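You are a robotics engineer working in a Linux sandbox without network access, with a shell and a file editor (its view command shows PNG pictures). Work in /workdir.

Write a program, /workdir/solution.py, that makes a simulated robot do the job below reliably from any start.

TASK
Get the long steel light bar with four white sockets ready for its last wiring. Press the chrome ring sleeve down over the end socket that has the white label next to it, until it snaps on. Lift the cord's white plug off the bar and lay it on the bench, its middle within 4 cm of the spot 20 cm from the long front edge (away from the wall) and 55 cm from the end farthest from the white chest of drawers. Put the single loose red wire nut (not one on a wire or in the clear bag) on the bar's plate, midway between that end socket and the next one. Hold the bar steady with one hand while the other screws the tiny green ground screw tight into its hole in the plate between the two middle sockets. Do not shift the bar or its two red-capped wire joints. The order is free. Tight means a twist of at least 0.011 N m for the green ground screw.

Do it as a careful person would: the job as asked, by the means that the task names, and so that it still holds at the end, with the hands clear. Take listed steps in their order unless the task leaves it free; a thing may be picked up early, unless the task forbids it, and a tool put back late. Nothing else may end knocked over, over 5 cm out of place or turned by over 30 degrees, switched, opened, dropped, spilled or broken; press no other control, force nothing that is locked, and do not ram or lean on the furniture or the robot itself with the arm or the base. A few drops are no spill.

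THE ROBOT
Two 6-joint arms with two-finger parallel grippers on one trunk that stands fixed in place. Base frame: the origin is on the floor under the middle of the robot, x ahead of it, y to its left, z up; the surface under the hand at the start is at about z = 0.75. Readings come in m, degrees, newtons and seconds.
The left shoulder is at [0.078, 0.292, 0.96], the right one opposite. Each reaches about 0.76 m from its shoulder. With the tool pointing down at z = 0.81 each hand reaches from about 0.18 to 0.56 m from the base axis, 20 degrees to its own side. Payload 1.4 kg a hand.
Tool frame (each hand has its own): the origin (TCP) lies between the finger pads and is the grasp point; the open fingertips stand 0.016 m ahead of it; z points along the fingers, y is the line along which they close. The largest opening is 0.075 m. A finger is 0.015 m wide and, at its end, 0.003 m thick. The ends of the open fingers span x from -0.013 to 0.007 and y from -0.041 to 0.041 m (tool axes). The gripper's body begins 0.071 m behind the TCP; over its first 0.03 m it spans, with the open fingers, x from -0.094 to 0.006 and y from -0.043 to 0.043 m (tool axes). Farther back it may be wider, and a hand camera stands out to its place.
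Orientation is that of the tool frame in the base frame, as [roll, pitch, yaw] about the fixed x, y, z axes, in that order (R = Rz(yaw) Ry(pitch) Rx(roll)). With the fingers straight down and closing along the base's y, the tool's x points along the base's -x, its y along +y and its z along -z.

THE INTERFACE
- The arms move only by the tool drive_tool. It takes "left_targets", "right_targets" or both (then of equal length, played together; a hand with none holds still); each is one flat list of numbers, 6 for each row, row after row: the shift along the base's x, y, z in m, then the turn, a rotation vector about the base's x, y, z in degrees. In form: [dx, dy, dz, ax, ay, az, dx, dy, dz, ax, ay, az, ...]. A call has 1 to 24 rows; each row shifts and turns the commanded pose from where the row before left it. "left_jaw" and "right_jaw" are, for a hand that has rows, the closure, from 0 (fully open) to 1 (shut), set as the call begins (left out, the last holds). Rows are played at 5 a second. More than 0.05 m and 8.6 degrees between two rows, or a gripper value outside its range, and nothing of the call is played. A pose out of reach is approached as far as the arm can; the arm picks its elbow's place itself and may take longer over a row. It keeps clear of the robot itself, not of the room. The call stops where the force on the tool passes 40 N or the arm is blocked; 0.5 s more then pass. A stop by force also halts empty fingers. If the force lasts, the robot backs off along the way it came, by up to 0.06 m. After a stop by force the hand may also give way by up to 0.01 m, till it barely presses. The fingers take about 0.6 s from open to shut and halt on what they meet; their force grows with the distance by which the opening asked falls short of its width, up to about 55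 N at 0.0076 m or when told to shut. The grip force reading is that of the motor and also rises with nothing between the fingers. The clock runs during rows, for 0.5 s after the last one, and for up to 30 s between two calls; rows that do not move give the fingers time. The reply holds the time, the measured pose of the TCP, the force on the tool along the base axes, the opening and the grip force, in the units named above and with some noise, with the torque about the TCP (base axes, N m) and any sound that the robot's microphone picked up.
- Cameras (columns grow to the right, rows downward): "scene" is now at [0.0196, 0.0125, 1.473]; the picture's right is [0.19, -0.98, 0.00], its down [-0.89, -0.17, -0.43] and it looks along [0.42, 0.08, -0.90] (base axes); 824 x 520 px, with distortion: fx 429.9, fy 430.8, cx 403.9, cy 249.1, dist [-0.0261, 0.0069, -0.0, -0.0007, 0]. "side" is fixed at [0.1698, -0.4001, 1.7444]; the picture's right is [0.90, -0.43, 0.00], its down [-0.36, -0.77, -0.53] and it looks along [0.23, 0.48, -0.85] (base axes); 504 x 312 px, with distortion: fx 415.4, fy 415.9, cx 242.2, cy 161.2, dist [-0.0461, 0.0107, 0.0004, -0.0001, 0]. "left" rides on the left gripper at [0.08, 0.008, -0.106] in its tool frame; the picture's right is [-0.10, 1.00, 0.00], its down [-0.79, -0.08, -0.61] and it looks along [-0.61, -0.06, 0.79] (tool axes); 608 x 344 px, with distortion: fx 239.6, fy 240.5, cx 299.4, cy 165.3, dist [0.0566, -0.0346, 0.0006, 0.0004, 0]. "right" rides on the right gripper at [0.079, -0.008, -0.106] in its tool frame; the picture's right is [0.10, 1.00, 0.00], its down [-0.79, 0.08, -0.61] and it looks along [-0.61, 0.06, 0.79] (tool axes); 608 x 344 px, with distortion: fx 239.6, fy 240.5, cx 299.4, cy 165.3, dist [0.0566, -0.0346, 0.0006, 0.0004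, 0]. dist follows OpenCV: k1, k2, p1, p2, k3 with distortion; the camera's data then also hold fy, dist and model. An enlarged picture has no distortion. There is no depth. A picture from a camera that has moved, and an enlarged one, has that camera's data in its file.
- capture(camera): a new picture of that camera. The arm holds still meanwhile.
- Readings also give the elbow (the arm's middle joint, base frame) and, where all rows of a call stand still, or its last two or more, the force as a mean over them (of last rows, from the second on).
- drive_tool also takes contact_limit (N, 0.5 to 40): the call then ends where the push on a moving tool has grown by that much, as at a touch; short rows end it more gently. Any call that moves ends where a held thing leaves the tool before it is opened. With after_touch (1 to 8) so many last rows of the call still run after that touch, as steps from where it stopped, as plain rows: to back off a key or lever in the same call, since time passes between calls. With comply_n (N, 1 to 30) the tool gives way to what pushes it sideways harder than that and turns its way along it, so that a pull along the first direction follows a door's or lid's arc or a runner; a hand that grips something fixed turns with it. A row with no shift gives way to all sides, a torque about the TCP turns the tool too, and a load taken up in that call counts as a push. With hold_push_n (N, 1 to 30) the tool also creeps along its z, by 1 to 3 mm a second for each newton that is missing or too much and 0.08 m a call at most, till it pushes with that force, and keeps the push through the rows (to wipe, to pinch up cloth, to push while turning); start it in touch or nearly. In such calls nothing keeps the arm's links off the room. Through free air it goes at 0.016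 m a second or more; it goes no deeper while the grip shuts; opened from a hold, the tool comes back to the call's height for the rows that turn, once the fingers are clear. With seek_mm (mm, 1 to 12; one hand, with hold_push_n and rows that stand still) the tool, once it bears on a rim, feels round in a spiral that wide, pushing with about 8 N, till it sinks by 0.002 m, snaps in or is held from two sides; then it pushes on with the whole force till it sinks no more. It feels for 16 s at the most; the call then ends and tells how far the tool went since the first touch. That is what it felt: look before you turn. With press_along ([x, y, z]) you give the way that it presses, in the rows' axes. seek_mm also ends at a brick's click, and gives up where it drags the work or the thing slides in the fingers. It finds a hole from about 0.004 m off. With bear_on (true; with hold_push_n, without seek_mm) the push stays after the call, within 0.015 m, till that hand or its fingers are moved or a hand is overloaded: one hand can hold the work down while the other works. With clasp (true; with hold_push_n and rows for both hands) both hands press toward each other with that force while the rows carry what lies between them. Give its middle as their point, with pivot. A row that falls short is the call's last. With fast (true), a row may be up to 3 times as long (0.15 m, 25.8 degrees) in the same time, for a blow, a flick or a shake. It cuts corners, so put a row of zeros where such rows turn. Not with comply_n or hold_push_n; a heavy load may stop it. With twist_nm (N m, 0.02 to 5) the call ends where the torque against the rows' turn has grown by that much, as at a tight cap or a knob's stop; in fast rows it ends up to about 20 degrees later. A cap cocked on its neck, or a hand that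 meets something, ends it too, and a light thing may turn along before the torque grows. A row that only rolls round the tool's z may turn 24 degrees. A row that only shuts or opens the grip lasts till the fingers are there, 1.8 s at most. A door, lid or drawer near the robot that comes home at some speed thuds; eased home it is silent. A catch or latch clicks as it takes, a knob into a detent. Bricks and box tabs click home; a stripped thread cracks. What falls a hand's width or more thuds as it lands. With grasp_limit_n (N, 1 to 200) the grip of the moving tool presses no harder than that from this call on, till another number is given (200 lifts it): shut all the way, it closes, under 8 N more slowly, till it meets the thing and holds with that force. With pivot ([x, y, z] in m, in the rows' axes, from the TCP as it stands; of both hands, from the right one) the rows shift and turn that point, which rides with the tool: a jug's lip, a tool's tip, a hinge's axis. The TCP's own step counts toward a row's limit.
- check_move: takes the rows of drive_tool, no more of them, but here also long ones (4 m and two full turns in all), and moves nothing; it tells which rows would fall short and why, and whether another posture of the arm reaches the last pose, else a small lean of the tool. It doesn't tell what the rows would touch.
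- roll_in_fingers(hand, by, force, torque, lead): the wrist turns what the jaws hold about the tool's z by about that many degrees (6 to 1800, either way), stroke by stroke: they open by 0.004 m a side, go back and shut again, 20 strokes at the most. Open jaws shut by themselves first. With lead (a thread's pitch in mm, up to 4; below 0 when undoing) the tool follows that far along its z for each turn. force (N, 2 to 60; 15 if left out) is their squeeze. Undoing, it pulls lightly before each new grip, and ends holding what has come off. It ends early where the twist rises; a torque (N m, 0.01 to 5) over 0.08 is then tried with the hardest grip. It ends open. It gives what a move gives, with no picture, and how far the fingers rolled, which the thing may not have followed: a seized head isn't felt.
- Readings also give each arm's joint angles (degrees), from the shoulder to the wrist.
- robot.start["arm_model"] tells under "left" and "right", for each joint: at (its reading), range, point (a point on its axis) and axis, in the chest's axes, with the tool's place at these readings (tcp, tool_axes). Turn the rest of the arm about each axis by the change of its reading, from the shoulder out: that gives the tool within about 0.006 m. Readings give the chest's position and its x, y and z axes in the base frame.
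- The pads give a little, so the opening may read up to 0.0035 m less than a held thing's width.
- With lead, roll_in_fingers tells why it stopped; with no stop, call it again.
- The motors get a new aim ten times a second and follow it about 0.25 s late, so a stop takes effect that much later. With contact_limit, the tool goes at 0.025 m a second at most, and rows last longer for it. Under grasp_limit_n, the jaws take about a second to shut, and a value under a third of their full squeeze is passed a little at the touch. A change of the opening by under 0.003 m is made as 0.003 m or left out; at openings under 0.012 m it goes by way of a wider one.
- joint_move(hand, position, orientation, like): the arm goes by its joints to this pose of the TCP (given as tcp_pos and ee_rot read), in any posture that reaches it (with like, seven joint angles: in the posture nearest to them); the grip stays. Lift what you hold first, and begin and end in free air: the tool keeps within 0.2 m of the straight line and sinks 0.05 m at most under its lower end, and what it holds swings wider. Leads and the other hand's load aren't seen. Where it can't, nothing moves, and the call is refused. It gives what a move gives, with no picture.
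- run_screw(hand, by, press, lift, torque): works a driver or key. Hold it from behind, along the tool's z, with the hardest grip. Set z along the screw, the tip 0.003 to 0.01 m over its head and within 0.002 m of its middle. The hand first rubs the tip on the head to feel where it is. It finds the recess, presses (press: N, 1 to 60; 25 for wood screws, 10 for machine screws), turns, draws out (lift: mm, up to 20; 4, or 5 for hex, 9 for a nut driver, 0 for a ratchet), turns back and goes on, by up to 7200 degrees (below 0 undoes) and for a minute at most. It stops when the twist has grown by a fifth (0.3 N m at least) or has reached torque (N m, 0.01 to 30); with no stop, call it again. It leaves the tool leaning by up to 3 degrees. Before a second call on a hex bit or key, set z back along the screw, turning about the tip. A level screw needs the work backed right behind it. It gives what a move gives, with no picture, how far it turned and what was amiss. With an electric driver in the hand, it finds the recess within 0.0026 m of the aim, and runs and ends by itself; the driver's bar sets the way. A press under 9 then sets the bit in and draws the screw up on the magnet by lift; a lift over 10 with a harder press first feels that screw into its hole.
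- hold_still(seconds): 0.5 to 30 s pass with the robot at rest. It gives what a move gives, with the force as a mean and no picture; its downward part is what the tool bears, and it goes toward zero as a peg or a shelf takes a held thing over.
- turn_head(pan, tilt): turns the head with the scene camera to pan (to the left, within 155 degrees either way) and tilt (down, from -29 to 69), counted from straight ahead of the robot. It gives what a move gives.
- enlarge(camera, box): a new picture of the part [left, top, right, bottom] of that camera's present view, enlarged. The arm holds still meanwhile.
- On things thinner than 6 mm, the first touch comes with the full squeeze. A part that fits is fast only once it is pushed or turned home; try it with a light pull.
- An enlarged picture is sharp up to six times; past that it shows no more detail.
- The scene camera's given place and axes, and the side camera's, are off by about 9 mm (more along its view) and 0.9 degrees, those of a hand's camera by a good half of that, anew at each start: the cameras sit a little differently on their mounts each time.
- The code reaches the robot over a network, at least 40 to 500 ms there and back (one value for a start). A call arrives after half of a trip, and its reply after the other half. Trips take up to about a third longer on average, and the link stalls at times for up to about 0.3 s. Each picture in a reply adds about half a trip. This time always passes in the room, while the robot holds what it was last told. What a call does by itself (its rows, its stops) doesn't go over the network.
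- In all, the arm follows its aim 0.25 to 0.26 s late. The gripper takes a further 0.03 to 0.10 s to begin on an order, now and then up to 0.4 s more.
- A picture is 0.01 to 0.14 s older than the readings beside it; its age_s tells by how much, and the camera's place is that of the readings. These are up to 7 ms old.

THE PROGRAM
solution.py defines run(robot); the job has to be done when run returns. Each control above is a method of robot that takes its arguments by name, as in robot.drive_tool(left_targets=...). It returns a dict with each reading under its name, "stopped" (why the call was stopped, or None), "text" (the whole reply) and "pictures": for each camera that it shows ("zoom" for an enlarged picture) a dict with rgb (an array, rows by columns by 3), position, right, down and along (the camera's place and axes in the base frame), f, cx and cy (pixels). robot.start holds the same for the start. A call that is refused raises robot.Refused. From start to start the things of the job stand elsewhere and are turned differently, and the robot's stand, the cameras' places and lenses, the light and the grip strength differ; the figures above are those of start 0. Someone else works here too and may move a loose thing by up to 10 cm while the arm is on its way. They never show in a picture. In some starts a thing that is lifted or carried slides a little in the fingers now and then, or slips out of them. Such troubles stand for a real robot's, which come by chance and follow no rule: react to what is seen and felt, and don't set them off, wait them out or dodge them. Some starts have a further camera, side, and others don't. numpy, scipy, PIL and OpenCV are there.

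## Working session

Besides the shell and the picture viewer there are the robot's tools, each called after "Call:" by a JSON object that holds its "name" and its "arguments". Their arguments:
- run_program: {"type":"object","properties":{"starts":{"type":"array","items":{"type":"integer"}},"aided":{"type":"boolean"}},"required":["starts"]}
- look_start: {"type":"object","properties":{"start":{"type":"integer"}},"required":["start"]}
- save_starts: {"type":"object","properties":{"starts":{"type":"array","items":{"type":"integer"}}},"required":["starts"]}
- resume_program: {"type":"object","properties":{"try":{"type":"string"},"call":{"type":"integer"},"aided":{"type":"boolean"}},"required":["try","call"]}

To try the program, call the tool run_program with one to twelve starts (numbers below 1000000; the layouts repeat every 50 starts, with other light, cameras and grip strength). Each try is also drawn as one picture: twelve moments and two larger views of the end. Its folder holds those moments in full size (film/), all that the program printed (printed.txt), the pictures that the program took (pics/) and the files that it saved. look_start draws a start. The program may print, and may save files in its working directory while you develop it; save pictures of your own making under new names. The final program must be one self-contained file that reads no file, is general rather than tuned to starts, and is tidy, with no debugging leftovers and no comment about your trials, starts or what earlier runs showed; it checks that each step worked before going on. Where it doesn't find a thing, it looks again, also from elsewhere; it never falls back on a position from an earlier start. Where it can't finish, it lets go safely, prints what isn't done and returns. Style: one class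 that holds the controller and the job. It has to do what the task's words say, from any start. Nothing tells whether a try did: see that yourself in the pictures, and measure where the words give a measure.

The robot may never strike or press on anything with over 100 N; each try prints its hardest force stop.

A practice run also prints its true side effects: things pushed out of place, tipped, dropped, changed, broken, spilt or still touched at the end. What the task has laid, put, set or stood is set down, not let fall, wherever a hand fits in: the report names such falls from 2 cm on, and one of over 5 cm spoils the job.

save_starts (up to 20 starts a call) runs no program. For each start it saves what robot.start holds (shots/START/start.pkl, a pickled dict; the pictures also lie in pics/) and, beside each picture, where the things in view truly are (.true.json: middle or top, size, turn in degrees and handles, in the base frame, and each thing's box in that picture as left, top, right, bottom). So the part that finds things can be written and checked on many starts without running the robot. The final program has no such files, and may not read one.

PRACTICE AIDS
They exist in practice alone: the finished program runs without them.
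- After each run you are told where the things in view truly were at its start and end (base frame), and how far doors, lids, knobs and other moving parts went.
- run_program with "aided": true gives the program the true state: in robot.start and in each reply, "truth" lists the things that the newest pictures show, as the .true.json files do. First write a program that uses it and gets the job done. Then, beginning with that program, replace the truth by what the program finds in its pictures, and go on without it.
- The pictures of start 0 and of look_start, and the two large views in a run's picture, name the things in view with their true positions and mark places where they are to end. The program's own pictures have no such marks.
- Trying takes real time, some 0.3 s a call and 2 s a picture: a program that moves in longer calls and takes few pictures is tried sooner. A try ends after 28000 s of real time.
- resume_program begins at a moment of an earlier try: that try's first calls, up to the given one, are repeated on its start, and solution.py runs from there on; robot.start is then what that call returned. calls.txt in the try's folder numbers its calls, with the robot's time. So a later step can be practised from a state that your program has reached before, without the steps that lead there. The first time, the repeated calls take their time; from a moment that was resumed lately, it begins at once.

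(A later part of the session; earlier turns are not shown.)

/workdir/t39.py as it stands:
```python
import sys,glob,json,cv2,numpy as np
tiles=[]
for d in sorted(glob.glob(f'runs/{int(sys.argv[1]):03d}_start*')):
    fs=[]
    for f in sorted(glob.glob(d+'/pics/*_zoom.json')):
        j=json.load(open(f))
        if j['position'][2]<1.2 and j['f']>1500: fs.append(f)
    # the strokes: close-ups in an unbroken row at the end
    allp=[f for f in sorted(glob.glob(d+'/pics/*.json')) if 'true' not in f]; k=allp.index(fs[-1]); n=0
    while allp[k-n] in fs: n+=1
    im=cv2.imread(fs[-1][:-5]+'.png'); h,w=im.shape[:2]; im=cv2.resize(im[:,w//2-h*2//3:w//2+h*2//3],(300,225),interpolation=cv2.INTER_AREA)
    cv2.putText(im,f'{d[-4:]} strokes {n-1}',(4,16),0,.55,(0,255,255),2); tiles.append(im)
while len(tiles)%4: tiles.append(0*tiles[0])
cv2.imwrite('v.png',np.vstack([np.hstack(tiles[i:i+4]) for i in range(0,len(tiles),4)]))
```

Call:
{"name": "run_program", "arguments": {"starts": [5049,5144,5206,5334,5405,5507,5612,5719,5821,5926,6032,6141]}}

```text
start 5049: the program ran to its end; ended at 1131 s after 549 calls; force stops 0; side effects: none; picture: runs/078_start5049/film.png
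truly, at the start (base frame, m): fourth lampholder middle [0.529, -0.197, 0.767], turned to 0.0 degrees (shut -2.0, open 2.0); extension cord plug middle [0.506, -0.088, 0.76], turned -121.0 degrees; bench top top [0.46, -0.16, 0.75], turned -90.0 degrees; spare wire nut middle [0.309, -0.172, 0.762], turned -15.0 degrees; light bar last gap top [0.514, -0.126, 0.752], turned -84.0 degrees; vanity light bar middle [0.507, 0.019, 0.76], turned -84.0 degrees; split cord end middle [0.438, -0.112, 0.752], turned -90.0 degrees; extension cord middle [0.442, -0.112, 0.754]; wire nut middle [0.428, 0.018, 0.757], turned -127.0 degrees; wire nut middle [0.418, -0.006, 0.757], turned -152.0 degrees; white wire splice middle [0.423, -0.015, 0.757], turned -152.0 degrees; neutral cord tail middle [0.431, -0.065, 0.753]; live cord tail middle [0.447, -0.049, 0.753]; second lampholder middle [0.499, 0.092, 0.767], turned to 0.0 degrees (shut -2.0, open 2.0); black lead middle [0.501, -0.038, 0.784]; white lead middle [0.494, -0.034, 0.78]
truly, at the end (base frame, m): fourth lampholder middle [0.529, -0.198, 0.767], turned to 0.0 degrees (shut -2.0, open 2.0); extension cord plug middle [0.307, 0.138, 0.758], turned 143.0 degrees; bench top top [0.46, -0.16, 0.75], turned -90.0 degrees; spare wire nut middle [0.516, -0.127, 0.764], turned -2.0 degrees; light bar last gap top [0.514, -0.126, 0.752], turned -85.0 degrees; vanity light bar middle [0.508, 0.019, 0.76], turned -85.0 degrees; globe bulb middle [0.473, 0.401, 0.791], turned -92.0 degrees; blister pack lid middle [0.509, 0.371, 0.812], turned -2.0 degrees; globe bulb middle [0.509, 0.341, 0.791], turned 88.0 degrees; bulb blister pack middle [0.509, 0.371, 0.771], turned -2.0 degrees; first lampholder middle [0.488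, 0.236, 0.767], turned to 0.0 degrees (shut -2.0, open 2.0); outlet tester middle [0.578, -0.491, 0.763], turned -107.0 degrees; chrome socket sleeve middle [0.529, -0.198, 0.783], turned -78.0 degrees; battery cap middle [0.574, -0.577, 0.759], turned 99.0 degrees; desk lamp swivel middle [0.676, 0.452, 1.062], turned to 1.4 degrees (shut -60.0, open 60.0); split cord end middle [0.438, -0.112, 0.752], turned -90.0 degrees
truly, parts that move: fourth lampholder turns from -2 (shut) to 2 (open) degrees: 0 at the start, 0 to 0 on the way, 0 at the end; second lampholder turns from -2 (shut) to 2 (open) degrees: 0 at the start, 0 to 0 on the way, 0 at the end; first lampholder turns from -2 (shut) to 2 (open) degrees: 0 at the start, 0 to 0 on the way, 0 at the end; desk lamp swivel turns from -60 (shut) to 60 (open) degrees: 0 at the start, 0 to 1.4 on the way, 1.4 at the end; desk lamp arm turns from 0 (shut) to 40 (open) degrees: -0 at the start, -0 to -0 on the way, -0 at the end; third lampholder turns from -2 (shut) to 2 (open) degrees: 0 at the start, 0 to 0 on the way, 0 at the end; reset button slides from 0 (shut) to 3 (open) mm: -0 at the start, -0 to -0 on the way, -0 at the end

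start 5144: the program ran to its end; ended at 967 s after 514 calls; force stops 0; side effects: none; picture: runs/078_start5144/film.png
truly, at the start (base frame, m): fourth lampholder middle [0.529, -0.197, 0.767], turned to 0.0 degrees (shut -2.0, open 2.0); extension cord plug middle [0.506, -0.088, 0.76], turned -121.0 degrees; bench top top [0.46, -0.16, 0.75], turned -90.0 degrees; spare wire nut middle [0.35, -0.142, 0.762], turned 99.0 degrees; light bar last gap top [0.514, -0.126, 0.752], turned -84.0 degrees; vanity light bar middle [0.507, 0.019, 0.76], turned -84.0 degrees; wire nut middle [0.428, 0.018, 0.757], turned -127.0 degrees; wire nut middle [0.418, -0.006, 0.757], turned -152.0 degrees; white wire splice middle [0.423, -0.015, 0.757], turned -152.0 degrees; second lampholder middle [0.499, 0.092, 0.767], turned to 0.0 degrees (shut -2.0, open 2.0); split cord end middle [0.438, -0.112, 0.752], turned -90.0 degrees; extension cord middle [0.442, -0.112, 0.754]; first lampholder middle [0.484, 0.236, 0.767], turned to 0.0 degrees (shut -2.0, open 2.0); white lead middle [0.494, -0.034, 0.78]; neutral cord tail middle [0.431, -0.065, 0.753]; live cord tail middle [0.447, -0.049, 0.753]
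truly, at the end (base frame, m): fourth lampholder middle [0.529, -0.198, 0.767], turned to 0.0 degrees (shut -2.0, open 2.0); extension cord plug middle [0.309, 0.148, 0.758], turned 144.0 degrees; bench top top [0.46, -0.16, 0.75], turned -90.0 degrees; spare wire nut middle [0.523, -0.126, 0.764], turned 86.0 degrees; light bar last gap top [0.514, -0.126, 0.752], turned -84.0 degrees; vanity light bar middle [0.508, 0.019, 0.76], turned -84.0 degrees; globe bulb middle [0.473, 0.401, 0.791], turned -92.0 degrees; blister pack lid middle [0.509, 0.371, 0.812], turned -2.0 degrees; globe bulb middle [0.509, 0.341, 0.791], turned 88.0 degrees; bulb blister pack middle [0.509, 0.371, 0.771], turned -2.0 degrees; first lampholder middle [0.487, 0.235, 0.767], turned to -0.0 degrees (shut -2.0, open 2.0); outlet tester middle [0.578, -0.491, 0.763], turned -107.0 degrees; chrome socket sleeve middle [0.529, -0.198, 0.783], turned -78.0 degrees; battery cap middle [0.574, -0.577, 0.759], turned 99.0 degrees; desk lamp swivel middle [0.676, 0.452, 1.062], turned to 2.3 degrees (shut -60.0, open 60.0); split cord end middle [0.438, -0.112, 0.752], turned -90.0 degrees
truly, parts that move: fourth lampholder turns from -2 (shut) to 2 (open) degrees: 0 at the start, 0 to 0 on the way, 0 at the end; second lampholder turns from -2 (shut) to 2 (open) degrees: 0 at the start, 0 to 0 on the way, -0 at the end; first lampholder turns from -2 (shut) to 2 (open) degrees: 0 at the start, 0 to 0 on the way, -0 at the end; desk lamp swivel turns from -60 (shut) to 60 (open) degrees: 0 at the start, 0 to 2.3 on the way, 2.3 at the end; desk lamp arm turns from 0 (shut) to 40 (open) degrees: -0 at the start, -0 to -0 on the way, -0 at the end; third lampholder turns from -2 (shut) to 2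 (open) degrees: 0 at the start, 0 to 0 on the way, -0 at the end

start 5206: the program ran to its end; ended at 1090 s after 526 calls; force stops 0; side effects: none; picture: runs/078_start5206/film.png
truly, at the start (base frame, m): fourth lampholder middle [0.579, -0.097, 0.767], turned to 0.0 degrees (shut -2.0, open 2.0); extension cord plug middle [0.556, 0.012, 0.76], turned -121.0 degrees; bench top top [0.51, -0.06, 0.75], turned -90.0 degrees; spare wire nut middle [0.375, -0.027, 0.762], turned 57.0 degrees; light bar last gap top [0.564, -0.026, 0.752], turned -84.0 degrees; vanity light bar middle [0.557, 0.12, 0.76], turned -84.0 degrees; wire nut middle [0.478, 0.118, 0.757], turned -127.0 degrees; wire nut middle [0.468, 0.095, 0.757], turned -152.0 degrees; split cord end middle [0.488, -0.012, 0.752], turned -90.0 degrees; extension cord middle [0.492, -0.012, 0.754]; white wire splice middle [0.473, 0.085, 0.757], turned -152.0 degrees; neutral cord tail middle [0.481, 0.035, 0.753]; second lampholder middle [0.549, 0.192, 0.767], turned to 0.0 degrees (shut -2.0, open 2.0); live cord tail middle [0.497, 0.051, 0.753]; white lead middle [0.544, 0.066, 0.78]; black lead middle [0.551, 0.062, 0.784]
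truly, at the end (base frame, m): fourth lampholder middle [0.579, -0.097, 0.767], turned to -0.0 degrees (shut -2.0, open 2.0); extension cord plug middle [0.354, 0.247, 0.758], turned 163.0 degrees; bench top top [0.51, -0.06, 0.75], turned -90.0 degrees; spare wire nut middle [0.573, -0.023, 0.764], turned 50.0 degrees; light bar last gap top [0.564, -0.025, 0.752], turned -84.0 degrees; vanity light bar middle [0.557, 0.12, 0.76], turned -84.0 degrees; globe bulb middle [0.523, 0.501, 0.791], turned -92.0 degrees; globe bulb middle [0.559, 0.441, 0.791], turned 88.0 degrees; blister pack lid middle [0.559, 0.471, 0.812], turned -2.0 degrees; plug-in lampholder middle [0.54, -0.595, 0.803], turned -90.0 degrees; first lampholder middle [0.535, 0.336, 0.767], turned to -0.0 degrees (shut -2.0, open 2.0); bulb blister pack middle [0.559, 0.471, 0.771], turned -2.0 degrees; reset button middle [0.53, -0.634, 0.792], slid to -0.0 (shut 0.0, open 0.003); test button middle [0.55, -0.634, 0.792], slid to -0.0 (shut 0.0, open 0.003); power block switch middle [0.54, -0.692, 0.794], turned to -12.0 degrees (shut -12.0, open 12.0); battery cap middle [0.625, -0.477, 0.759], turned 99.0 degrees
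truly, parts that move: fourth lampholder turns from -2 (shut) to 2 (open) degrees: 0 at the start, 0 to 0 on the way, -0 at the end; second lampholder turns from -2 (shut) to 2 (open) degrees: 0 at the start, 0 to 0 on the way, -0 at the end; first lampholder turns from -2 (shut) to 2 (open) degrees: 0 at the start, 0 to 0 on the way, -0 at the end; power block switch turns from -12 (shut) to 12 (open) degrees: -12 at the start, -12 to -12 on the way, -12 at the end; desk lamp arm turns from 0 (shut) to 40 (open) degrees: -0 at the start, -0 to -0 on the way, -0 at the end; desk lamp swivel turns from -60 (shut) to 60 (open) degrees: 0 at the start, 0 to 0 on the way, 0 at the end; desk lamp shade turns from 0 (shut) to 30 (open) degrees: -0 at the start, -0 to -0 on the way, -0 at the end; third lampholder turns from -2 (shut) to 2 (open) degrees: 0 at the start, 0 to 0 on the way, -0 at the end

start 5334: the program ran to its end; ended at 1238 s after 614 calls; force stops 0; side effects: none; picture: runs/078_start5334/film.png
truly, at the start (base frame, m): fourth lampholder middle [0.579, -0.097, 0.767], turned to 0.0 degrees (shut -2.0, open 2.0); extension cord plug middle [0.556, 0.012, 0.76], turned -121.0 degrees; bench top top [0.51, -0.06, 0.75], turned -90.0 degrees; spare wire nut middle [0.401, -0.033, 0.762], turned -179.0 degrees; light bar last gap top [0.564, -0.026, 0.752], turned -84.0 degrees; vanity light bar middle [0.557, 0.12, 0.76], turned -84.0 degrees; wire nut middle [0.468, 0.095, 0.757], turned -152.0 degrees; wire nut middle [0.478, 0.118, 0.757], turned -127.0 degrees; neutral cord tail middle [0.481, 0.035, 0.753]; live cord tail middle [0.497, 0.051, 0.753]; second lampholder middle [0.549, 0.192, 0.767], turned to 0.0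 degrees (shut -2.0, open 2.0); white lead middle [0.544, 0.066, 0.78]; black lead middle [0.551, 0.062, 0.784]; extension cord middle [0.492, -0.012, 0.754]; first lampholder middle [0.534, 0.336, 0.767], turned to 0.0 degrees (shut -2.0, open 2.0); third lampholder middle [0.564, 0.047, 0.767], turned to 0.0 degrees (shut -2.0, open 2.0)
truly, at the end (base frame, m): fourth lampholder middle [0.58, -0.097, 0.767], turned to -0.0 degrees (shut -2.0, open 2.0); extension cord plug middle [0.352, 0.248, 0.758], turned 163.0 degrees; bench top top [0.51, -0.06, 0.75], turned -90.0 degrees; spare wire nut middle [0.572, -0.026, 0.764], turned -173.0 degrees; light bar last gap top [0.565, -0.026, 0.752], turned -84.0 degrees; vanity light bar middle [0.558, 0.119, 0.76], turned -84.0 degrees; globe bulb middle [0.523, 0.501, 0.791], turned -92.0 degrees; blister pack lid middle [0.559, 0.471, 0.812], turned -2.0 degrees; globe bulb middle [0.559, 0.441, 0.791], turned 88.0 degrees; plug-in lampholder middle [0.54, -0.595, 0.803], turned -90.0 degrees; bulb blister pack middle [0.559, 0.471, 0.771], turned -2.0 degrees; first lampholder middle [0.537, 0.336, 0.767], turned to -0.0 degrees (shut -2.0, open 2.0); test button middle [0.55, -0.634, 0.792], slid to -0.0 (shut 0.0, open 0.003); battery cap middle [0.625, -0.477, 0.759], turned 99.0 degrees; outlet tester middle [0.628, -0.391, 0.763], turned -107.0 degrees; voltage pen middle [0.635, -0.55, 0.759], turned 99.0 degrees
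truly, parts that move: fourth lampholder turns from -2 (shut) to 2 (open) degrees: 0 at the start, 0 to 0 on the way, -0 at the end; second lampholder turns from -2 (shut) to 2 (open) degrees: 0 at the start, 0 to 0 on the way, -0 at the end; first lampholder turns from -2 (shut) to 2 (open) degrees: 0 at the start, 0 to 0 on the way, -0 at the end; third lampholder turns from -2 (shut) to 2 (open) degrees: 0 at the start, 0 to 0 on the way, -0 at the end; reset button slides from 0 (shut) to 3 (open) mm: -0 at the start, -0 to -0 on the way, -0 at the end; power block switch turns from -12 (shut) to 12 (open) degrees: -12 at the start, -12 to -12 on the way, -12 at the end; desk lamp arm turns from 0 (shut) to 40 (open) degrees: -0 at the start, -0 to -0 on the way, -0 at the end; desk lamp swivel turns from -60 (shut) to 60 (open) degrees: 0 at the start, 0 to 0 on the way, 0 at the end

start 5405: the program ran to its end; ended at 1181 s after 535 calls; force stops 0; side effects: none; picture: runs/078_start5405/film.png
truly, at the start (base frame, m): fourth lampholder middle [0.529, -0.147, 0.767], turned to 0.0 degrees (shut -2.0, open 2.0); extension cord plug middle [0.506, -0.038, 0.76], turned -121.0 degrees; bench top top [0.46, -0.11, 0.75], turned -90.0 degrees; spare wire nut middle [0.296, -0.123, 0.762], turned 103.0 degrees; light bar last gap top [0.514, -0.076, 0.752], turned -84.0 degrees; vanity light bar middle [0.507, 0.07, 0.76], turned -84.0 degrees; wire nut middle [0.418, 0.045, 0.757], turned -152.0 degrees; wire nut middle [0.428, 0.068, 0.757], turned -127.0 degrees; neutral cord tail middle [0.431, -0.015, 0.753]; live cord tail middle [0.447, 0.001, 0.753]; white lead middle [0.494, 0.016, 0.78]; black lead middle [0.501, 0.012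, 0.784]; second lampholder middle [0.499, 0.142, 0.767], turned to 0.0 degrees (shut -2.0, open 2.0); split cord end middle [0.438, -0.062, 0.752], turned -90.0 degrees; extension cord middle [0.442, -0.062, 0.754]; third lampholder middle [0.514, -0.003, 0.767], turned to 0.0 degrees (shut -2.0, open 2.0)
truly, at the end (base frame, m): fourth lampholder middle [0.527, -0.147, 0.767], turned to -0.0 degrees (shut -2.0, open 2.0); extension cord plug middle [0.304, 0.194, 0.758], turned 147.0 degrees; bench top top [0.46, -0.11, 0.75], turned -90.0 degrees; spare wire nut middle [0.517, -0.077, 0.764], turned 92.0 degrees; light bar last gap top [0.513, -0.076, 0.752], turned -85.0 degrees; vanity light bar middle [0.507, 0.07, 0.76], turned -85.0 degrees; globe bulb middle [0.473, 0.451, 0.791], turned -92.0 degrees; blister pack lid middle [0.509, 0.421, 0.812], turned -2.0 degrees; globe bulb middle [0.509, 0.391, 0.791], turned 88.0 degrees; bulb blister pack middle [0.509, 0.421, 0.771], turned -2.0 degrees; first lampholder middle [0.486, 0.286, 0.767], turned to 0.0 degrees (shut -2.0, open 2.0); plug-in lampholder middle [0.49, -0.645, 0.803], turned -90.0 degrees; outlet tester middle [0.578, -0.441, 0.763], turned -107.0 degrees; battery cap middle [0.575, -0.527, 0.759], turned 99.0 degrees; voltage pen middle [0.585, -0.6, 0.759], turned 99.0 degrees; desk lamp swivel middle [0.676, 0.502, 1.062], turned to 2.2 degrees (shut -60.0, open 60.0)
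truly, parts that move: fourth lampholder turns from -2 (shut) to 2 (open) degrees: 0 at the start, 0 to 0 on the way, -0 at the end; second lampholder turns from -2 (shut) to 2 (open) degrees: 0 at the start, 0 to 0 on the way, 0 at the end; third lampholder turns from -2 (shut) to 2 (open) degrees: 0 at the start, 0 to 0 on the way, 0 at the end; first lampholder turns from -2 (shut) to 2 (open) degrees: 0 at the start, 0 to 0 on the way, 0 at the end; reset button slides from 0 (shut) to 3 (open) mm: -0 at the start, -0 to -0 on the way, -0 at the end; desk lamp arm turns from 0 (shut) to 40 (open) degrees: -0 at the start, -0 to -0 on the way, -0 at the end; desk lamp swivel turns from -60 (shut) to 60 (open) degrees: 0 at the start, 0 to 2.2 on the way, 2.2 at the end; desk lamp shade turns from 0 (shut) to 30 (open) degrees: -0 at the start, -0 to -0 on the way, -0 at the end

start 5507: the program ran to its end; ended at 1086 s after 519 calls; force stops 0; side effects: none; picture: runs/078_start5507/film.png
truly, at the start (base frame, m): fourth lampholder middle [0.529, -0.197, 0.767], turned to 0.0 degrees (shut -2.0, open 2.0); extension cord plug middle [0.506, -0.088, 0.76], turned -121.0 degrees; bench top top [0.46, -0.16, 0.75], turned -90.0 degrees; spare wire nut middle [0.346, -0.199, 0.762], turned 124.0 degrees; light bar last gap top [0.514, -0.126, 0.752], turned -84.0 degrees; vanity light bar middle [0.507, 0.019, 0.76], turned -84.0 degrees; wire nut middle [0.418, -0.006, 0.757], turned -152.0 degrees; wire nut middle [0.428, 0.018, 0.757], turned -127.0 degrees; split cord end middle [0.438, -0.112, 0.752], turned -90.0 degrees; extension cord middle [0.442, -0.112, 0.754]; neutral cord tail middle [0.431, -0.065, 0.753]; live cord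 tail middle [0.447, -0.049, 0.753]; white lead middle [0.494, -0.034, 0.78]; second lampholder middle [0.499, 0.092, 0.767], turned to 0.0 degrees (shut -2.0, open 2.0); black lead middle [0.501, -0.038, 0.784]; third lampholder middle [0.514, -0.053, 0.767], turned to 0.0 degrees (shut -2.0, open 2.0)
truly, at the end (base frame, m): fourth lampholder middle [0.53, -0.197, 0.767], turned to -0.0 degrees (shut -2.0, open 2.0); extension cord plug middle [0.308, 0.145, 0.758], turned 143.0 degrees; bench top top [0.46, -0.16, 0.75], turned -90.0 degrees; spare wire nut middle [0.522, -0.124, 0.764], turned 134.0 degrees; light bar last gap top [0.515, -0.126, 0.752], turned -84.0 degrees; vanity light bar middle [0.509, 0.02, 0.76], turned -84.0 degrees; globe bulb middle [0.473, 0.401, 0.791], turned -92.0 degrees; blister pack lid middle [0.509, 0.371, 0.812], turned -2.0 degrees; globe bulb middle [0.509, 0.341, 0.791], turned 88.0 degrees; bulb blister pack middle [0.509, 0.371, 0.771], turned -2.0 degrees; first lampholder middle [0.487, 0.236, 0.767], turned to 0.0 degrees (shut -2.0, open 2.0); outlet tester middle [0.578, -0.491, 0.763], turned -107.0 degrees; plug-in lampholder middle [0.49, -0.695, 0.803], turned -90.0 degrees; battery cap middle [0.574, -0.577, 0.759], turned 99.0 degrees; chrome socket sleeve middle [0.53, -0.197, 0.783], turned -77.0 degrees; desk lamp swivel middle [0.676, 0.452, 1.062], turned to 0.0 degrees (shut -60.0, open 60.0)
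truly, parts that move: fourth lampholder turns from -2 (shut) to 2 (open) degrees: 0 at the start, 0 to 0 on the way, -0 at the end; second lampholder turns from -2 (shut) to 2 (open) degrees: 0 at the start, 0 to 0 on the way, 0 at the end; third lampholder turns from -2 (shut) to 2 (open) degrees: 0 at the start, 0 to 0 on the way, 0 at the end; first lampholder turns from -2 (shut) to 2 (open) degrees: 0 at the start, 0 to 0 on the way, 0 at the end; reset button slides from 0 (shut) to 3 (open) mm: -0 at the start, -0 to -0 on the way, -0 at the end; desk lamp swivel turns from -60 (shut) to 60 (open) degrees: 0 at the start, 0 to 0 on the way, 0 at the end; desk lamp arm turns from 0 (shut) to 40 (open) degrees: -0 at the start, -0 to -0 on the way, -0 at the end

start 5612: the program ran to its end; ended at 1198 s after 599 calls; force stops 0; side effects: none; picture: runs/078_start5612/film.png
truly, at the start (base frame, m): fourth lampholder middle [0.529, -0.147, 0.767], turned to 0.0 degrees (shut -2.0, open 2.0); extension cord plug middle [0.506, -0.038, 0.76], turned -121.0 degrees; bench top top [0.46, -0.11, 0.75], turned -90.0 degrees; spare wire nut middle [0.384, -0.151, 0.762], turned 140.0 degrees; light bar last gap top [0.514, -0.076, 0.752], turned -84.0 degrees; vanity light bar middle [0.507, 0.069, 0.76], turned -84.0 degrees; split cord end middle [0.438, -0.062, 0.752], turned -90.0 degrees; extension cord middle [0.442, -0.062, 0.754]; neutral cord tail middle [0.431, -0.015, 0.753]; wire nut middle [0.428, 0.068, 0.757], turned -127.0 degrees; wire nut middle [0.418, 0.044, 0.757], turned -152.0 degrees; live cord tail middle [0.447, 0.001, 0.753]; black wire splice middle [0.437, 0.062, 0.757], turned -127.0 degrees; white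 wire splice middle [0.423, 0.035, 0.757], turned -152.0 degrees; black lead middle [0.501, 0.012, 0.784]; white lead middle [0.494, 0.016, 0.78]
truly, at the end (base frame, m): fourth lampholder middle [0.531, -0.147, 0.767], turned to -0.0 degrees (shut -2.0, open 2.0); extension cord plug middle [0.305, 0.196, 0.758], turned 146.0 degrees; bench top top [0.46, -0.11, 0.75], turned -90.0 degrees; spare wire nut middle [0.519, -0.076, 0.764], turned 139.0 degrees; light bar last gap top [0.515, -0.075, 0.752], turned -84.0 degrees; vanity light bar middle [0.508, 0.07, 0.76], turned -84.0 degrees; globe bulb middle [0.473, 0.451, 0.791], turned -92.0 degrees; blister pack lid middle [0.509, 0.421, 0.812], turned -2.0 degrees; globe bulb middle [0.509, 0.391, 0.791], turned 88.0 degrees; bulb blister pack middle [0.509, 0.421, 0.771], turned -2.0 degrees; first lampholder middle [0.485, 0.286, 0.767], turned to -0.0 degrees (shut -2.0, open 2.0); plug-in lampholder middle [0.49, -0.645, 0.803], turned -90.0 degrees; outlet tester middle [0.578, -0.441, 0.763], turned -107.0 degrees; battery cap middle [0.574, -0.527, 0.759], turned 99.0 degrees; desk lamp arm middle [0.655, 0.374, 1.119], turned to -0.0 degrees (shut 0.0, open 40.0); desk lamp swivel middle [0.676, 0.502, 1.062], turned to 0.0 degrees (shut -60.0, open 60.0)
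truly, parts that move: fourth lampholder turns from -2 (shut) to 2 (open) degrees: 0 at the start, 0 to 0 on the way, -0 at the end; first lampholder turns from -2 (shut) to 2 (open) degrees: 0 at the start, 0 to 0 on the way, -0 at the end; desk lamp swivel turns from -60 (shut) to 60 (open) degrees: 0 at the start, 0 to 0 on the way, 0 at the end; desk lamp arm turns from 0 (shut) to 40 (open) degrees: -0 at the start, -0 to -0 on the way, -0 at the end; second lampholder turns from -2 (shut) to 2 (open) degrees: 0 at the start, 0 to 0 on the way, -0 at the end; third lampholder turns from -2 (shut) to 2 (open) degrees: 0 at the start, 0 to 0 on the way, -0 at the end

start 5719: the program ran to its end; ended at 1500 s after 776 calls; force stops 0; side effects: none; picture: runs/078_start5719/film.png
truly, at the start (base frame, m): fourth lampholder middle [0.529, -0.147, 0.767], turned to 0.0 degrees (shut -2.0, open 2.0); extension cord plug middle [0.506, -0.038, 0.76], turned -121.0 degrees; bench top top [0.46, -0.11, 0.75], turned -90.0 degrees; spare wire nut middle [0.34, -0.156, 0.762], turned 39.0 degrees; light bar last gap top [0.514, -0.076, 0.752], turned -84.0 degrees; vanity light bar middle [0.507, 0.069, 0.76], turned -84.0 degrees; split cord end middle [0.438, -0.062, 0.752], turned -90.0 degrees; extension cord middle [0.442, -0.062, 0.754]; wire nut middle [0.428, 0.068, 0.757], turned -127.0 degrees; wire nut middle [0.418, 0.044, 0.757], turned -152.0 degrees; white wire splice middle [0.423, 0.035, 0.757], turned -152.0 degrees; black wire splice middle [0.437, 0.062, 0.757], turned -127.0 degrees; neutral cord tail middle [0.431, -0.015, 0.753]; live cord tail middle [0.447, 0.001, 0.753]; white lead middle [0.494, 0.016, 0.78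]; second lampholder middle [0.499, 0.142, 0.767], turned to 0.0 degrees (shut -2.0, open 2.0)
truly, at the end (base frame, m): fourth lampholder middle [0.53, -0.148, 0.767], turned to -0.0 degrees (shut -2.0, open 2.0); extension cord plug middle [0.305, 0.195, 0.758], turned 148.0 degrees; bench top top [0.46, -0.11, 0.75], turned -90.0 degrees; spare wire nut middle [0.521, -0.078, 0.764], turned 39.0 degrees; light bar last gap top [0.515, -0.077, 0.752], turned -85.0 degrees; vanity light bar middle [0.51, 0.068, 0.76], turned -85.0 degrees; globe bulb middle [0.473, 0.451, 0.791], turned -92.0 degrees; blister pack lid middle [0.509, 0.421, 0.812], turned -2.0 degrees; globe bulb middle [0.509, 0.391, 0.791], turned 88.0 degrees; bulb blister pack middle [0.509, 0.421, 0.771], turned -2.0 degrees; first lampholder middle [0.49, 0.285, 0.767], turned to 0.0 degrees (shut -2.0, open 2.0); plug-in lampholder middle [0.49, -0.645, 0.803], turned -90.0 degrees; outlet tester middle [0.578, -0.441, 0.763], turned -107.0 degrees; battery cap middle [0.574, -0.527, 0.759], turned 99.0 degrees; voltage pen middle [0.585, -0.6, 0.759], turned 99.0 degrees; desk lamp swivel middle [0.676, 0.502, 1.062], turned to 2.1 degrees (shut -60.0, open 60.0)
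truly, parts that move: fourth lampholder turns from -2 (shut) to 2 (open) degrees: 0 at the start, 0 to 0 on the way, -0 at the end; second lampholder turns from -2 (shut) to 2 (open) degrees: 0 at the start, 0 to 0 on the way, 0 at the end; first lampholder turns from -2 (shut) to 2 (open) degrees: 0 at the start, 0 to 0 on the way, 0 at the end; desk lamp swivel turns from -60 (shut) to 60 (open) degrees: 0 at the start, 0 to 2.1 on the way, 2.1 at the end; desk lamp arm turns from 0 (shut) to 40 (open) degrees: -0 at the start, -0 to -0 on the way, -0 at the end; desk lamp shade turns from 0 (shut) to 30 (open) degrees: -0 at the start, -0 to -0 on the way, -0 at the end; third lampholder turns from -2 (shut) to 2 (open) degrees: 0 at the start, 0 to 0 on the way, 0 at the end; power block switch turns from -12 (shut) to 12 (open) degrees: -12 at the start, -12 to -12 on the way, -12 at the end

start 5821: the program ran to its end; ended at 1392 s after 668 calls; force stops 0; side effects: none; picture: runs/078_start5821/film.png
truly, at the start (base frame, m): fourth lampholder middle [0.529, -0.147, 0.767], turned to 0.0 degrees (shut -2.0, open 2.0); extension cord plug middle [0.506, -0.038, 0.76], turned -121.0 degrees; bench top top [0.46, -0.11, 0.75], turned -90.0 degrees; spare wire nut middle [0.304, -0.092, 0.762], turned -152.0 degrees; light bar last gap top [0.514, -0.076, 0.752], turned -84.0 degrees; vanity light bar middle [0.507, 0.069, 0.76], turned -84.0 degrees; wire nut middle [0.418, 0.044, 0.757], turned -152.0 degrees; wire nut middle [0.428, 0.068, 0.757], turned -127.0 degrees; white wire splice middle [0.423, 0.035, 0.757], turned -152.0 degrees; neutral cord tail middle [0.431, -0.015, 0.753]; live cord tail middle [0.447, 0.001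, 0.753]; white lead middle [0.494, 0.016, 0.78]; second lampholder middle [0.499, 0.142, 0.767], turned to 0.0 degrees (shut -2.0, open 2.0); black lead middle [0.501, 0.012, 0.784]; split cord end middle [0.438, -0.062, 0.752], turned -90.0 degrees; extension cord middle [0.442, -0.062, 0.754]
truly, at the end (base frame, m): fourth lampholder middle [0.527, -0.146, 0.767], turned to -0.1 degrees (shut -2.0, open 2.0); extension cord plug middle [0.308, 0.195, 0.758], turned 150.0 degrees; bench top top [0.46, -0.11, 0.75], turned -90.0 degrees; spare wire nut middle [0.516, -0.077, 0.764], turned -174.0 degrees; light bar last gap top [0.511, -0.075, 0.752], turned -84.0 degrees; vanity light bar middle [0.505, 0.07, 0.76], turned -84.0 degrees; globe bulb middle [0.473, 0.451, 0.791], turned -92.0 degrees; blister pack lid middle [0.509, 0.421, 0.812], turned -2.0 degrees; globe bulb middle [0.509, 0.391, 0.791], turned 88.0 degrees; bulb blister pack middle [0.509, 0.421, 0.771], turned -2.0 degrees; first lampholder middle [0.484, 0.287, 0.767], turned to -0.0 degrees (shut -2.0, open 2.0); plug-in lampholder middle [0.49, -0.645, 0.803], turned -90.0 degrees; outlet tester middle [0.578, -0.441, 0.763], turned -107.0 degrees; battery cap middle [0.574, -0.527, 0.759], turned 99.0 degrees; voltage pen middle [0.585, -0.6, 0.759], turned 99.0 degrees; desk lamp swivel middle [0.676, 0.502, 1.062], turned to 0.0 degrees (shut -60.0, open 60.0)
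truly, parts that move: fourth lampholder turns from -2 (shut) to 2 (open) degrees: 0 at the start, -0.1 to 0 on the way, -0.1 at the end; second lampholder turns from -2 (shut) to 2 (open) degrees: 0 at the start, 0 to 0 on the way, -0 at the end; first lampholder turns from -2 (shut) to 2 (open) degrees: 0 at the start, 0 to 0 on the way, -0 at the end; reset button slides from 0 (shut) to 3 (open) mm: -0 at the start, -0 to -0 on the way, -0 at the end; desk lamp swivel turns from -60 (shut) to 60 (open) degrees: 0 at the start, 0 to 0 on the way, 0 at the end; desk lamp arm turns from 0 (shut) to 40 (open) degrees: -0 at the start, -0 to -0 on the way, -0 at the end; desk lamp shade turns from 0 (shut) to 30 (open) degrees: -0 at the start, -0 to -0 on the way, -0 at the end; third lampholder turns from -2 (shut) to 2 (open) degrees: 0 at the start, 0 to 0 on the way, -0 at the end

start 5926: the program ran to its end; ended at 1074 s after 525 calls; force stops 0; side effects: none; picture: runs/078_start5926/film.png
truly, at the start (base frame, m): fourth lampholder middle [0.529, -0.147, 0.767], turned to 0.0 degrees (shut -2.0, open 2.0); extension cord plug middle [0.506, -0.038, 0.76], turned -121.0 degrees; bench top top [0.46, -0.11, 0.75], turned -90.0 degrees; spare wire nut middle [0.359, -0.123, 0.762], turned -160.0 degrees; light bar last gap top [0.514, -0.076, 0.752], turned -84.0 degrees; vanity light bar middle [0.507, 0.069, 0.76], turned -84.0 degrees; split cord end middle [0.438, -0.062, 0.752], turned -90.0 degrees; extension cord middle [0.442, -0.062, 0.754]; chrome socket sleeve middle [0.57, -0.25, 0.761], turned -90.0 degrees; neutral cord tail middle [0.431, -0.015, 0.753]; live cord tail middle [0.447, 0.001, 0.753]; wire nut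 middle [0.418, 0.044, 0.757], turned -152.0 degrees; wire nut middle [0.428, 0.068, 0.757], turned -127.0 degrees; black lead middle [0.501, 0.012, 0.784]; white lead middle [0.494, 0.016, 0.78]; white wire splice middle [0.423, 0.035, 0.757], turned -152.0 degrees
truly, at the end (base frame, m): fourth lampholder middle [0.529, -0.148, 0.767], turned to -0.0 degrees (shut -2.0, open 2.0); extension cord plug middle [0.31, 0.202, 0.758], turned 152.0 degrees; bench top top [0.46, -0.11, 0.75], turned -90.0 degrees; spare wire nut middle [0.522, -0.076, 0.764], turned -166.0 degrees; light bar last gap top [0.514, -0.077, 0.752], turned -84.0 degrees; vanity light bar middle [0.508, 0.068, 0.76], turned -84.0 degrees; globe bulb middle [0.473, 0.451, 0.791], turned -92.0 degrees; blister pack lid middle [0.509, 0.421, 0.812], turned -2.0 degrees; globe bulb middle [0.509, 0.391, 0.791], turned 88.0 degrees; bulb blister pack middle [0.509, 0.421, 0.771], turned -2.0 degrees; first lampholder middle [0.486, 0.285, 0.767], turned to -0.0 degrees (shut -2.0, open 2.0); plug-in lampholder middle [0.49, -0.645, 0.803], turned -90.0 degrees; outlet tester middle [0.578, -0.441, 0.763], turned -107.0 degrees; battery cap middle [0.574, -0.527, 0.759], turned 99.0 degrees; voltage pen middle [0.585, -0.6, 0.759], turned 99.0 degrees; power block switch middle [0.49, -0.742, 0.794], turned to -12.0 degrees (shut -12.0, open 12.0)
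truly, parts that move: fourth lampholder turns from -2 (shut) to 2 (open) degrees: 0 at the start, 0 to 0 on the way, -0 at the end; first lampholder turns from -2 (shut) to 2 (open) degrees: 0 at the start, 0 to 0 on the way, -0 at the end; voltage pen button slides from 0 (shut) to 2 (open) mm: -0 at the start, -0 to -0 on the way, -0 at the end; desk lamp swivel turns from -60 (shut) to 60 (open) degrees: 0 at the start, 0 to 0 on the way, 0 at the end; desk lamp arm turns from 0 (shut) to 40 (open) degrees: -0 at the start, -0 to -0 on the way, -0 at the end; desk lamp shade turns from 0 (shut) to 30 (open) degrees: -0 at the start, -0 to -0 on the way, -0 at the end; second lampholder turns from -2 (shut) to 2 (open) degrees: 0 at the start, 0 to 0 on the way, -0 at the end; third lampholder turns from -2 (shut) to 2 (open) degrees: 0 at the start, 0 to 0 on the way, -0 at the end

start 6032: the program ran to its end; ended at 1201 s after 636 calls; force stops 0; side effects: none; picture: runs/078_start6032/film.png
truly, at the start (base frame, m): fourth lampholder middle [0.529, -0.147, 0.767], turned to 0.0 degrees (shut -2.0, open 2.0); extension cord plug middle [0.506, -0.038, 0.76], turned -121.0 degrees; bench top top [0.46, -0.11, 0.75], turned -90.0 degrees; spare wire nut middle [0.378, -0.081, 0.762], turned 43.0 degrees; light bar last gap top [0.514, -0.076, 0.752], turned -84.0 degrees; vanity light bar middle [0.507, 0.069, 0.76], turned -84.0 degrees; wire nut middle [0.428, 0.068, 0.757], turned -127.0 degrees; wire nut middle [0.418, 0.044, 0.757], turned -152.0 degrees; second lampholder middle [0.499, 0.142, 0.767], turned to 0.0 degrees (shut -2.0, open 2.0); white wire splice middle [0.423, 0.035, 0.757], turned -152.0 degrees; white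 lead middle [0.494, 0.016, 0.78]; first lampholder middle [0.485, 0.286, 0.767], turned to 0.0 degrees (shut -2.0, open 2.0); black lead middle [0.501, 0.012, 0.784]; live cord tail middle [0.447, 0.001, 0.753]; neutral cord tail middle [0.431, -0.015, 0.753]; third lampholder middle [0.514, -0.003, 0.767], turned to 0.0 degrees (shut -2.0, open 2.0)
truly, at the end (base frame, m): fourth lampholder middle [0.57, -0.144, 0.767], turned to -0.1 degrees (shut -2.0, open 2.0); extension cord plug middle [0.302, 0.197, 0.758], turned 143.0 degrees; bench top top [0.46, -0.11, 0.75], turned -90.0 degrees; spare wire nut middle [0.528, -0.081, 0.764], turned 35.0 degrees; light bar last gap top [0.547, -0.075, 0.752], turned -78.0 degrees; vanity light bar middle [0.525, 0.069, 0.76], turned -78.0 degrees; globe bulb middle [0.473, 0.451, 0.791], turned -92.0 degrees; blister pack lid middle [0.509, 0.421, 0.812], turned -2.0 degrees; globe bulb middle [0.509, 0.391, 0.791], turned 88.0 degrees; bulb blister pack middle [0.509, 0.421, 0.771], turned -2.0 degrees; plug-in lampholder middle [0.49, -0.645, 0.803], turned -90.0 degrees; first lampholder middle [0.481, 0.282, 0.767], turned to -0.0 degrees (shut -2.0, open 2.0); reset button middle [0.48, -0.684, 0.792], slid to -0.0 (shut 0.0, open 0.003); battery cap middle [0.574, -0.527, 0.759], turned 99.0 degrees; outlet tester middle [0.578, -0.441, 0.763], turned -107.0 degrees; voltage pen middle [0.585, -0.6, 0.759], turned 99.0 degrees
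truly, parts that move: fourth lampholder turns from -2 (shut) to 2 (open) degrees: 0 at the start, -0.1 to 0 on the way, -0.1 at the end; second lampholder turns from -2 (shut) to 2 (open) degrees: 0 at the start, 0 to 0 on the way, -0 at the end; first lampholder turns from -2 (shut) to 2 (open) degrees: 0 at the start, 0 to 0 on the way, -0 at the end; third lampholder turns from -2 (shut) to 2 (open) degrees: 0 at the start, 0 to 0 on the way, -0 at the end; desk lamp swivel turns from -60 (shut) to 60 (open) degrees: 0 at the start, 0 to 0 on the way, 0 at the end; desk lamp arm turns from 0 (shut) to 40 (open) degrees: -0 at the start, -0 to -0 on the way, -0 at the end; desk lamp shade turns from 0 (shut) to 30 (open) degrees: -0 at the start, -0 to -0 on the way, -0 at the end; power block switch turns from -12 (shut) to 12 (open) degrees: -12 at the start, -12 to -12 on the way, -12 at the end

start 6141: the program ran to its end; ended at 980 s after 534 calls; force stops 0; side effects: none; picture: runs/078_start6141/film.png
truly, at the start (base frame, m): fourth lampholder middle [0.529, -0.147, 0.767], turned to 0.0 degrees (shut -2.0, open 2.0); extension cord plug middle [0.506, -0.038, 0.76], turned -121.0 degrees; bench top top [0.46, -0.11, 0.75], turned -90.0 degrees; spare wire nut middle [0.354, -0.136, 0.762], turned 30.0 degrees; light bar last gap top [0.514, -0.076, 0.752], turned -84.0 degrees; vanity light bar middle [0.507, 0.069, 0.76], turned -84.0 degrees; wire nut middle [0.428, 0.068, 0.757], turned -127.0 degrees; wire nut middle [0.418, 0.044, 0.757], turned -152.0 degrees; white wire splice middle [0.423, 0.035, 0.757], turned -152.0 degrees; second lampholder middle [0.499, 0.142, 0.767], turned to 0.0 degrees (shut -2.0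, open 2.0); white lead middle [0.494, 0.016, 0.78]; neutral cord tail middle [0.431, -0.015, 0.753]; live cord tail middle [0.447, 0.001, 0.753]; black lead middle [0.501, 0.012, 0.784]; plug-in lampholder middle [0.49, -0.645, 0.803], turned -90.0 degrees; first lampholder middle [0.485, 0.286, 0.767], turned to 0.0 degrees (shut -2.0, open 2.0)
truly, at the end (base frame, m): fourth lampholder middle [0.53, -0.147, 0.767], turned to -0.0 degrees (shut -2.0, open 2.0); extension cord plug middle [0.306, 0.202, 0.758], turned 147.0 degrees; bench top top [0.46, -0.11, 0.75], turned -90.0 degrees; spare wire nut middle [0.523, -0.074, 0.764], turned 28.0 degrees; light bar last gap top [0.515, -0.076, 0.752], turned -84.0 degrees; vanity light bar middle [0.509, 0.069, 0.76], turned -84.0 degrees; globe bulb middle [0.473, 0.451, 0.791], turned -92.0 degrees; blister pack lid middle [0.509, 0.421, 0.812], turned -2.0 degrees; globe bulb middle [0.509, 0.391, 0.791], turned 88.0 degrees; bulb blister pack middle [0.509, 0.421, 0.771], turned -2.0 degrees; first lampholder middle [0.488, 0.286, 0.767], turned to -0.0 degrees (shut -2.0, open 2.0); plug-in lampholder middle [0.49, -0.645, 0.803], turned -90.0 degrees; reset button middle [0.48, -0.684, 0.792], slid to -0.0 (shut 0.0, open 0.003); outlet tester middle [0.578, -0.441, 0.763], turned -107.0 degrees; battery cap middle [0.574, -0.527, 0.759], turned 99.0 degrees; test button middle [0.5, -0.684, 0.792], slid to -0.0 (shut 0.0, open 0.003)
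truly, parts that move: fourth lampholder turns from -2 (shut) to 2 (open) degrees: 0 at the start, 0 to 0 on the way, -0 at the end; second lampholder turns from -2 (shut) to 2 (open) degrees: 0 at the start, 0 to 0 on the way, -0 at the end; first lampholder turns from -2 (shut) to 2 (open) degrees: 0 at the start, 0 to 0 on the way, -0 at the end; reset button slides from 0 (shut) to 3 (open) mm: -0 at the start, -0 to -0 on the way, -0 at the end; test button slides from 0 (shut) to 3 (open) mm: -0 at the start, -0 to -0 on the way, -0 at the end; desk lamp swivel turns from -60 (shut) to 60 (open) degrees: 0 at the start, 0 to 0 on the way, 0 at the end; desk lamp arm turns from 0 (shut) to 40 (open) degrees: -0 at the start, -0 to -0 on the way, -0 at the end; third lampholder turns from -2 (shut) to 2 (open) degrees: 0 at the start, 0 to 0 on the way, -0 at the end
```

```bash
cd /workdir && cat runs/078_*/printed.txt | wc -c; python3 t39.py 78; cp v.png v2.png; python3 - <<'E'
import cv2,glob,numpy as np
fs=sorted(glob.glob('runs/078_start6032/pics/*.png')); fs=[f for f in fs if int(f.split('/')[-1][:3])>470]
print([f.split('/')[-1][:-4] for f in fs])
T=[]
for f in fs[:24]:
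    im=cv2.resize(cv2.imread(f),(330,190),interpolation=cv2.INTER_AREA); cv2.putText(im,f.split('/')[-1][:-4],(4,16),0,.55,(0,255,255),2); T.append(im)
while len(T)%5: T.append(0*T[0])
cv2.imwrite('v.png',np.vstack([np.hstack(T[i:i+5]) for i in range(0,len(T),5)]))
E
```

```text
0
['477_zoom', '492_zoom', '515_zoom', '529_zoom', '533_right', '534_zoom', '537_right', '538_zoom', '544_right', '545_zoom', '554_right', '555_zoom', '561_right', '584_right', '585_zoom', '588_zoom', '589_zoom', '591_right', '595_right', '596_zoom', '600_right', '601_zoom', '604_right', '605_zoom', '625_right', '648_zoom', '651_right', '652_zoom', '655_right', '656_zoom', '665_right', '694_zoom']
```

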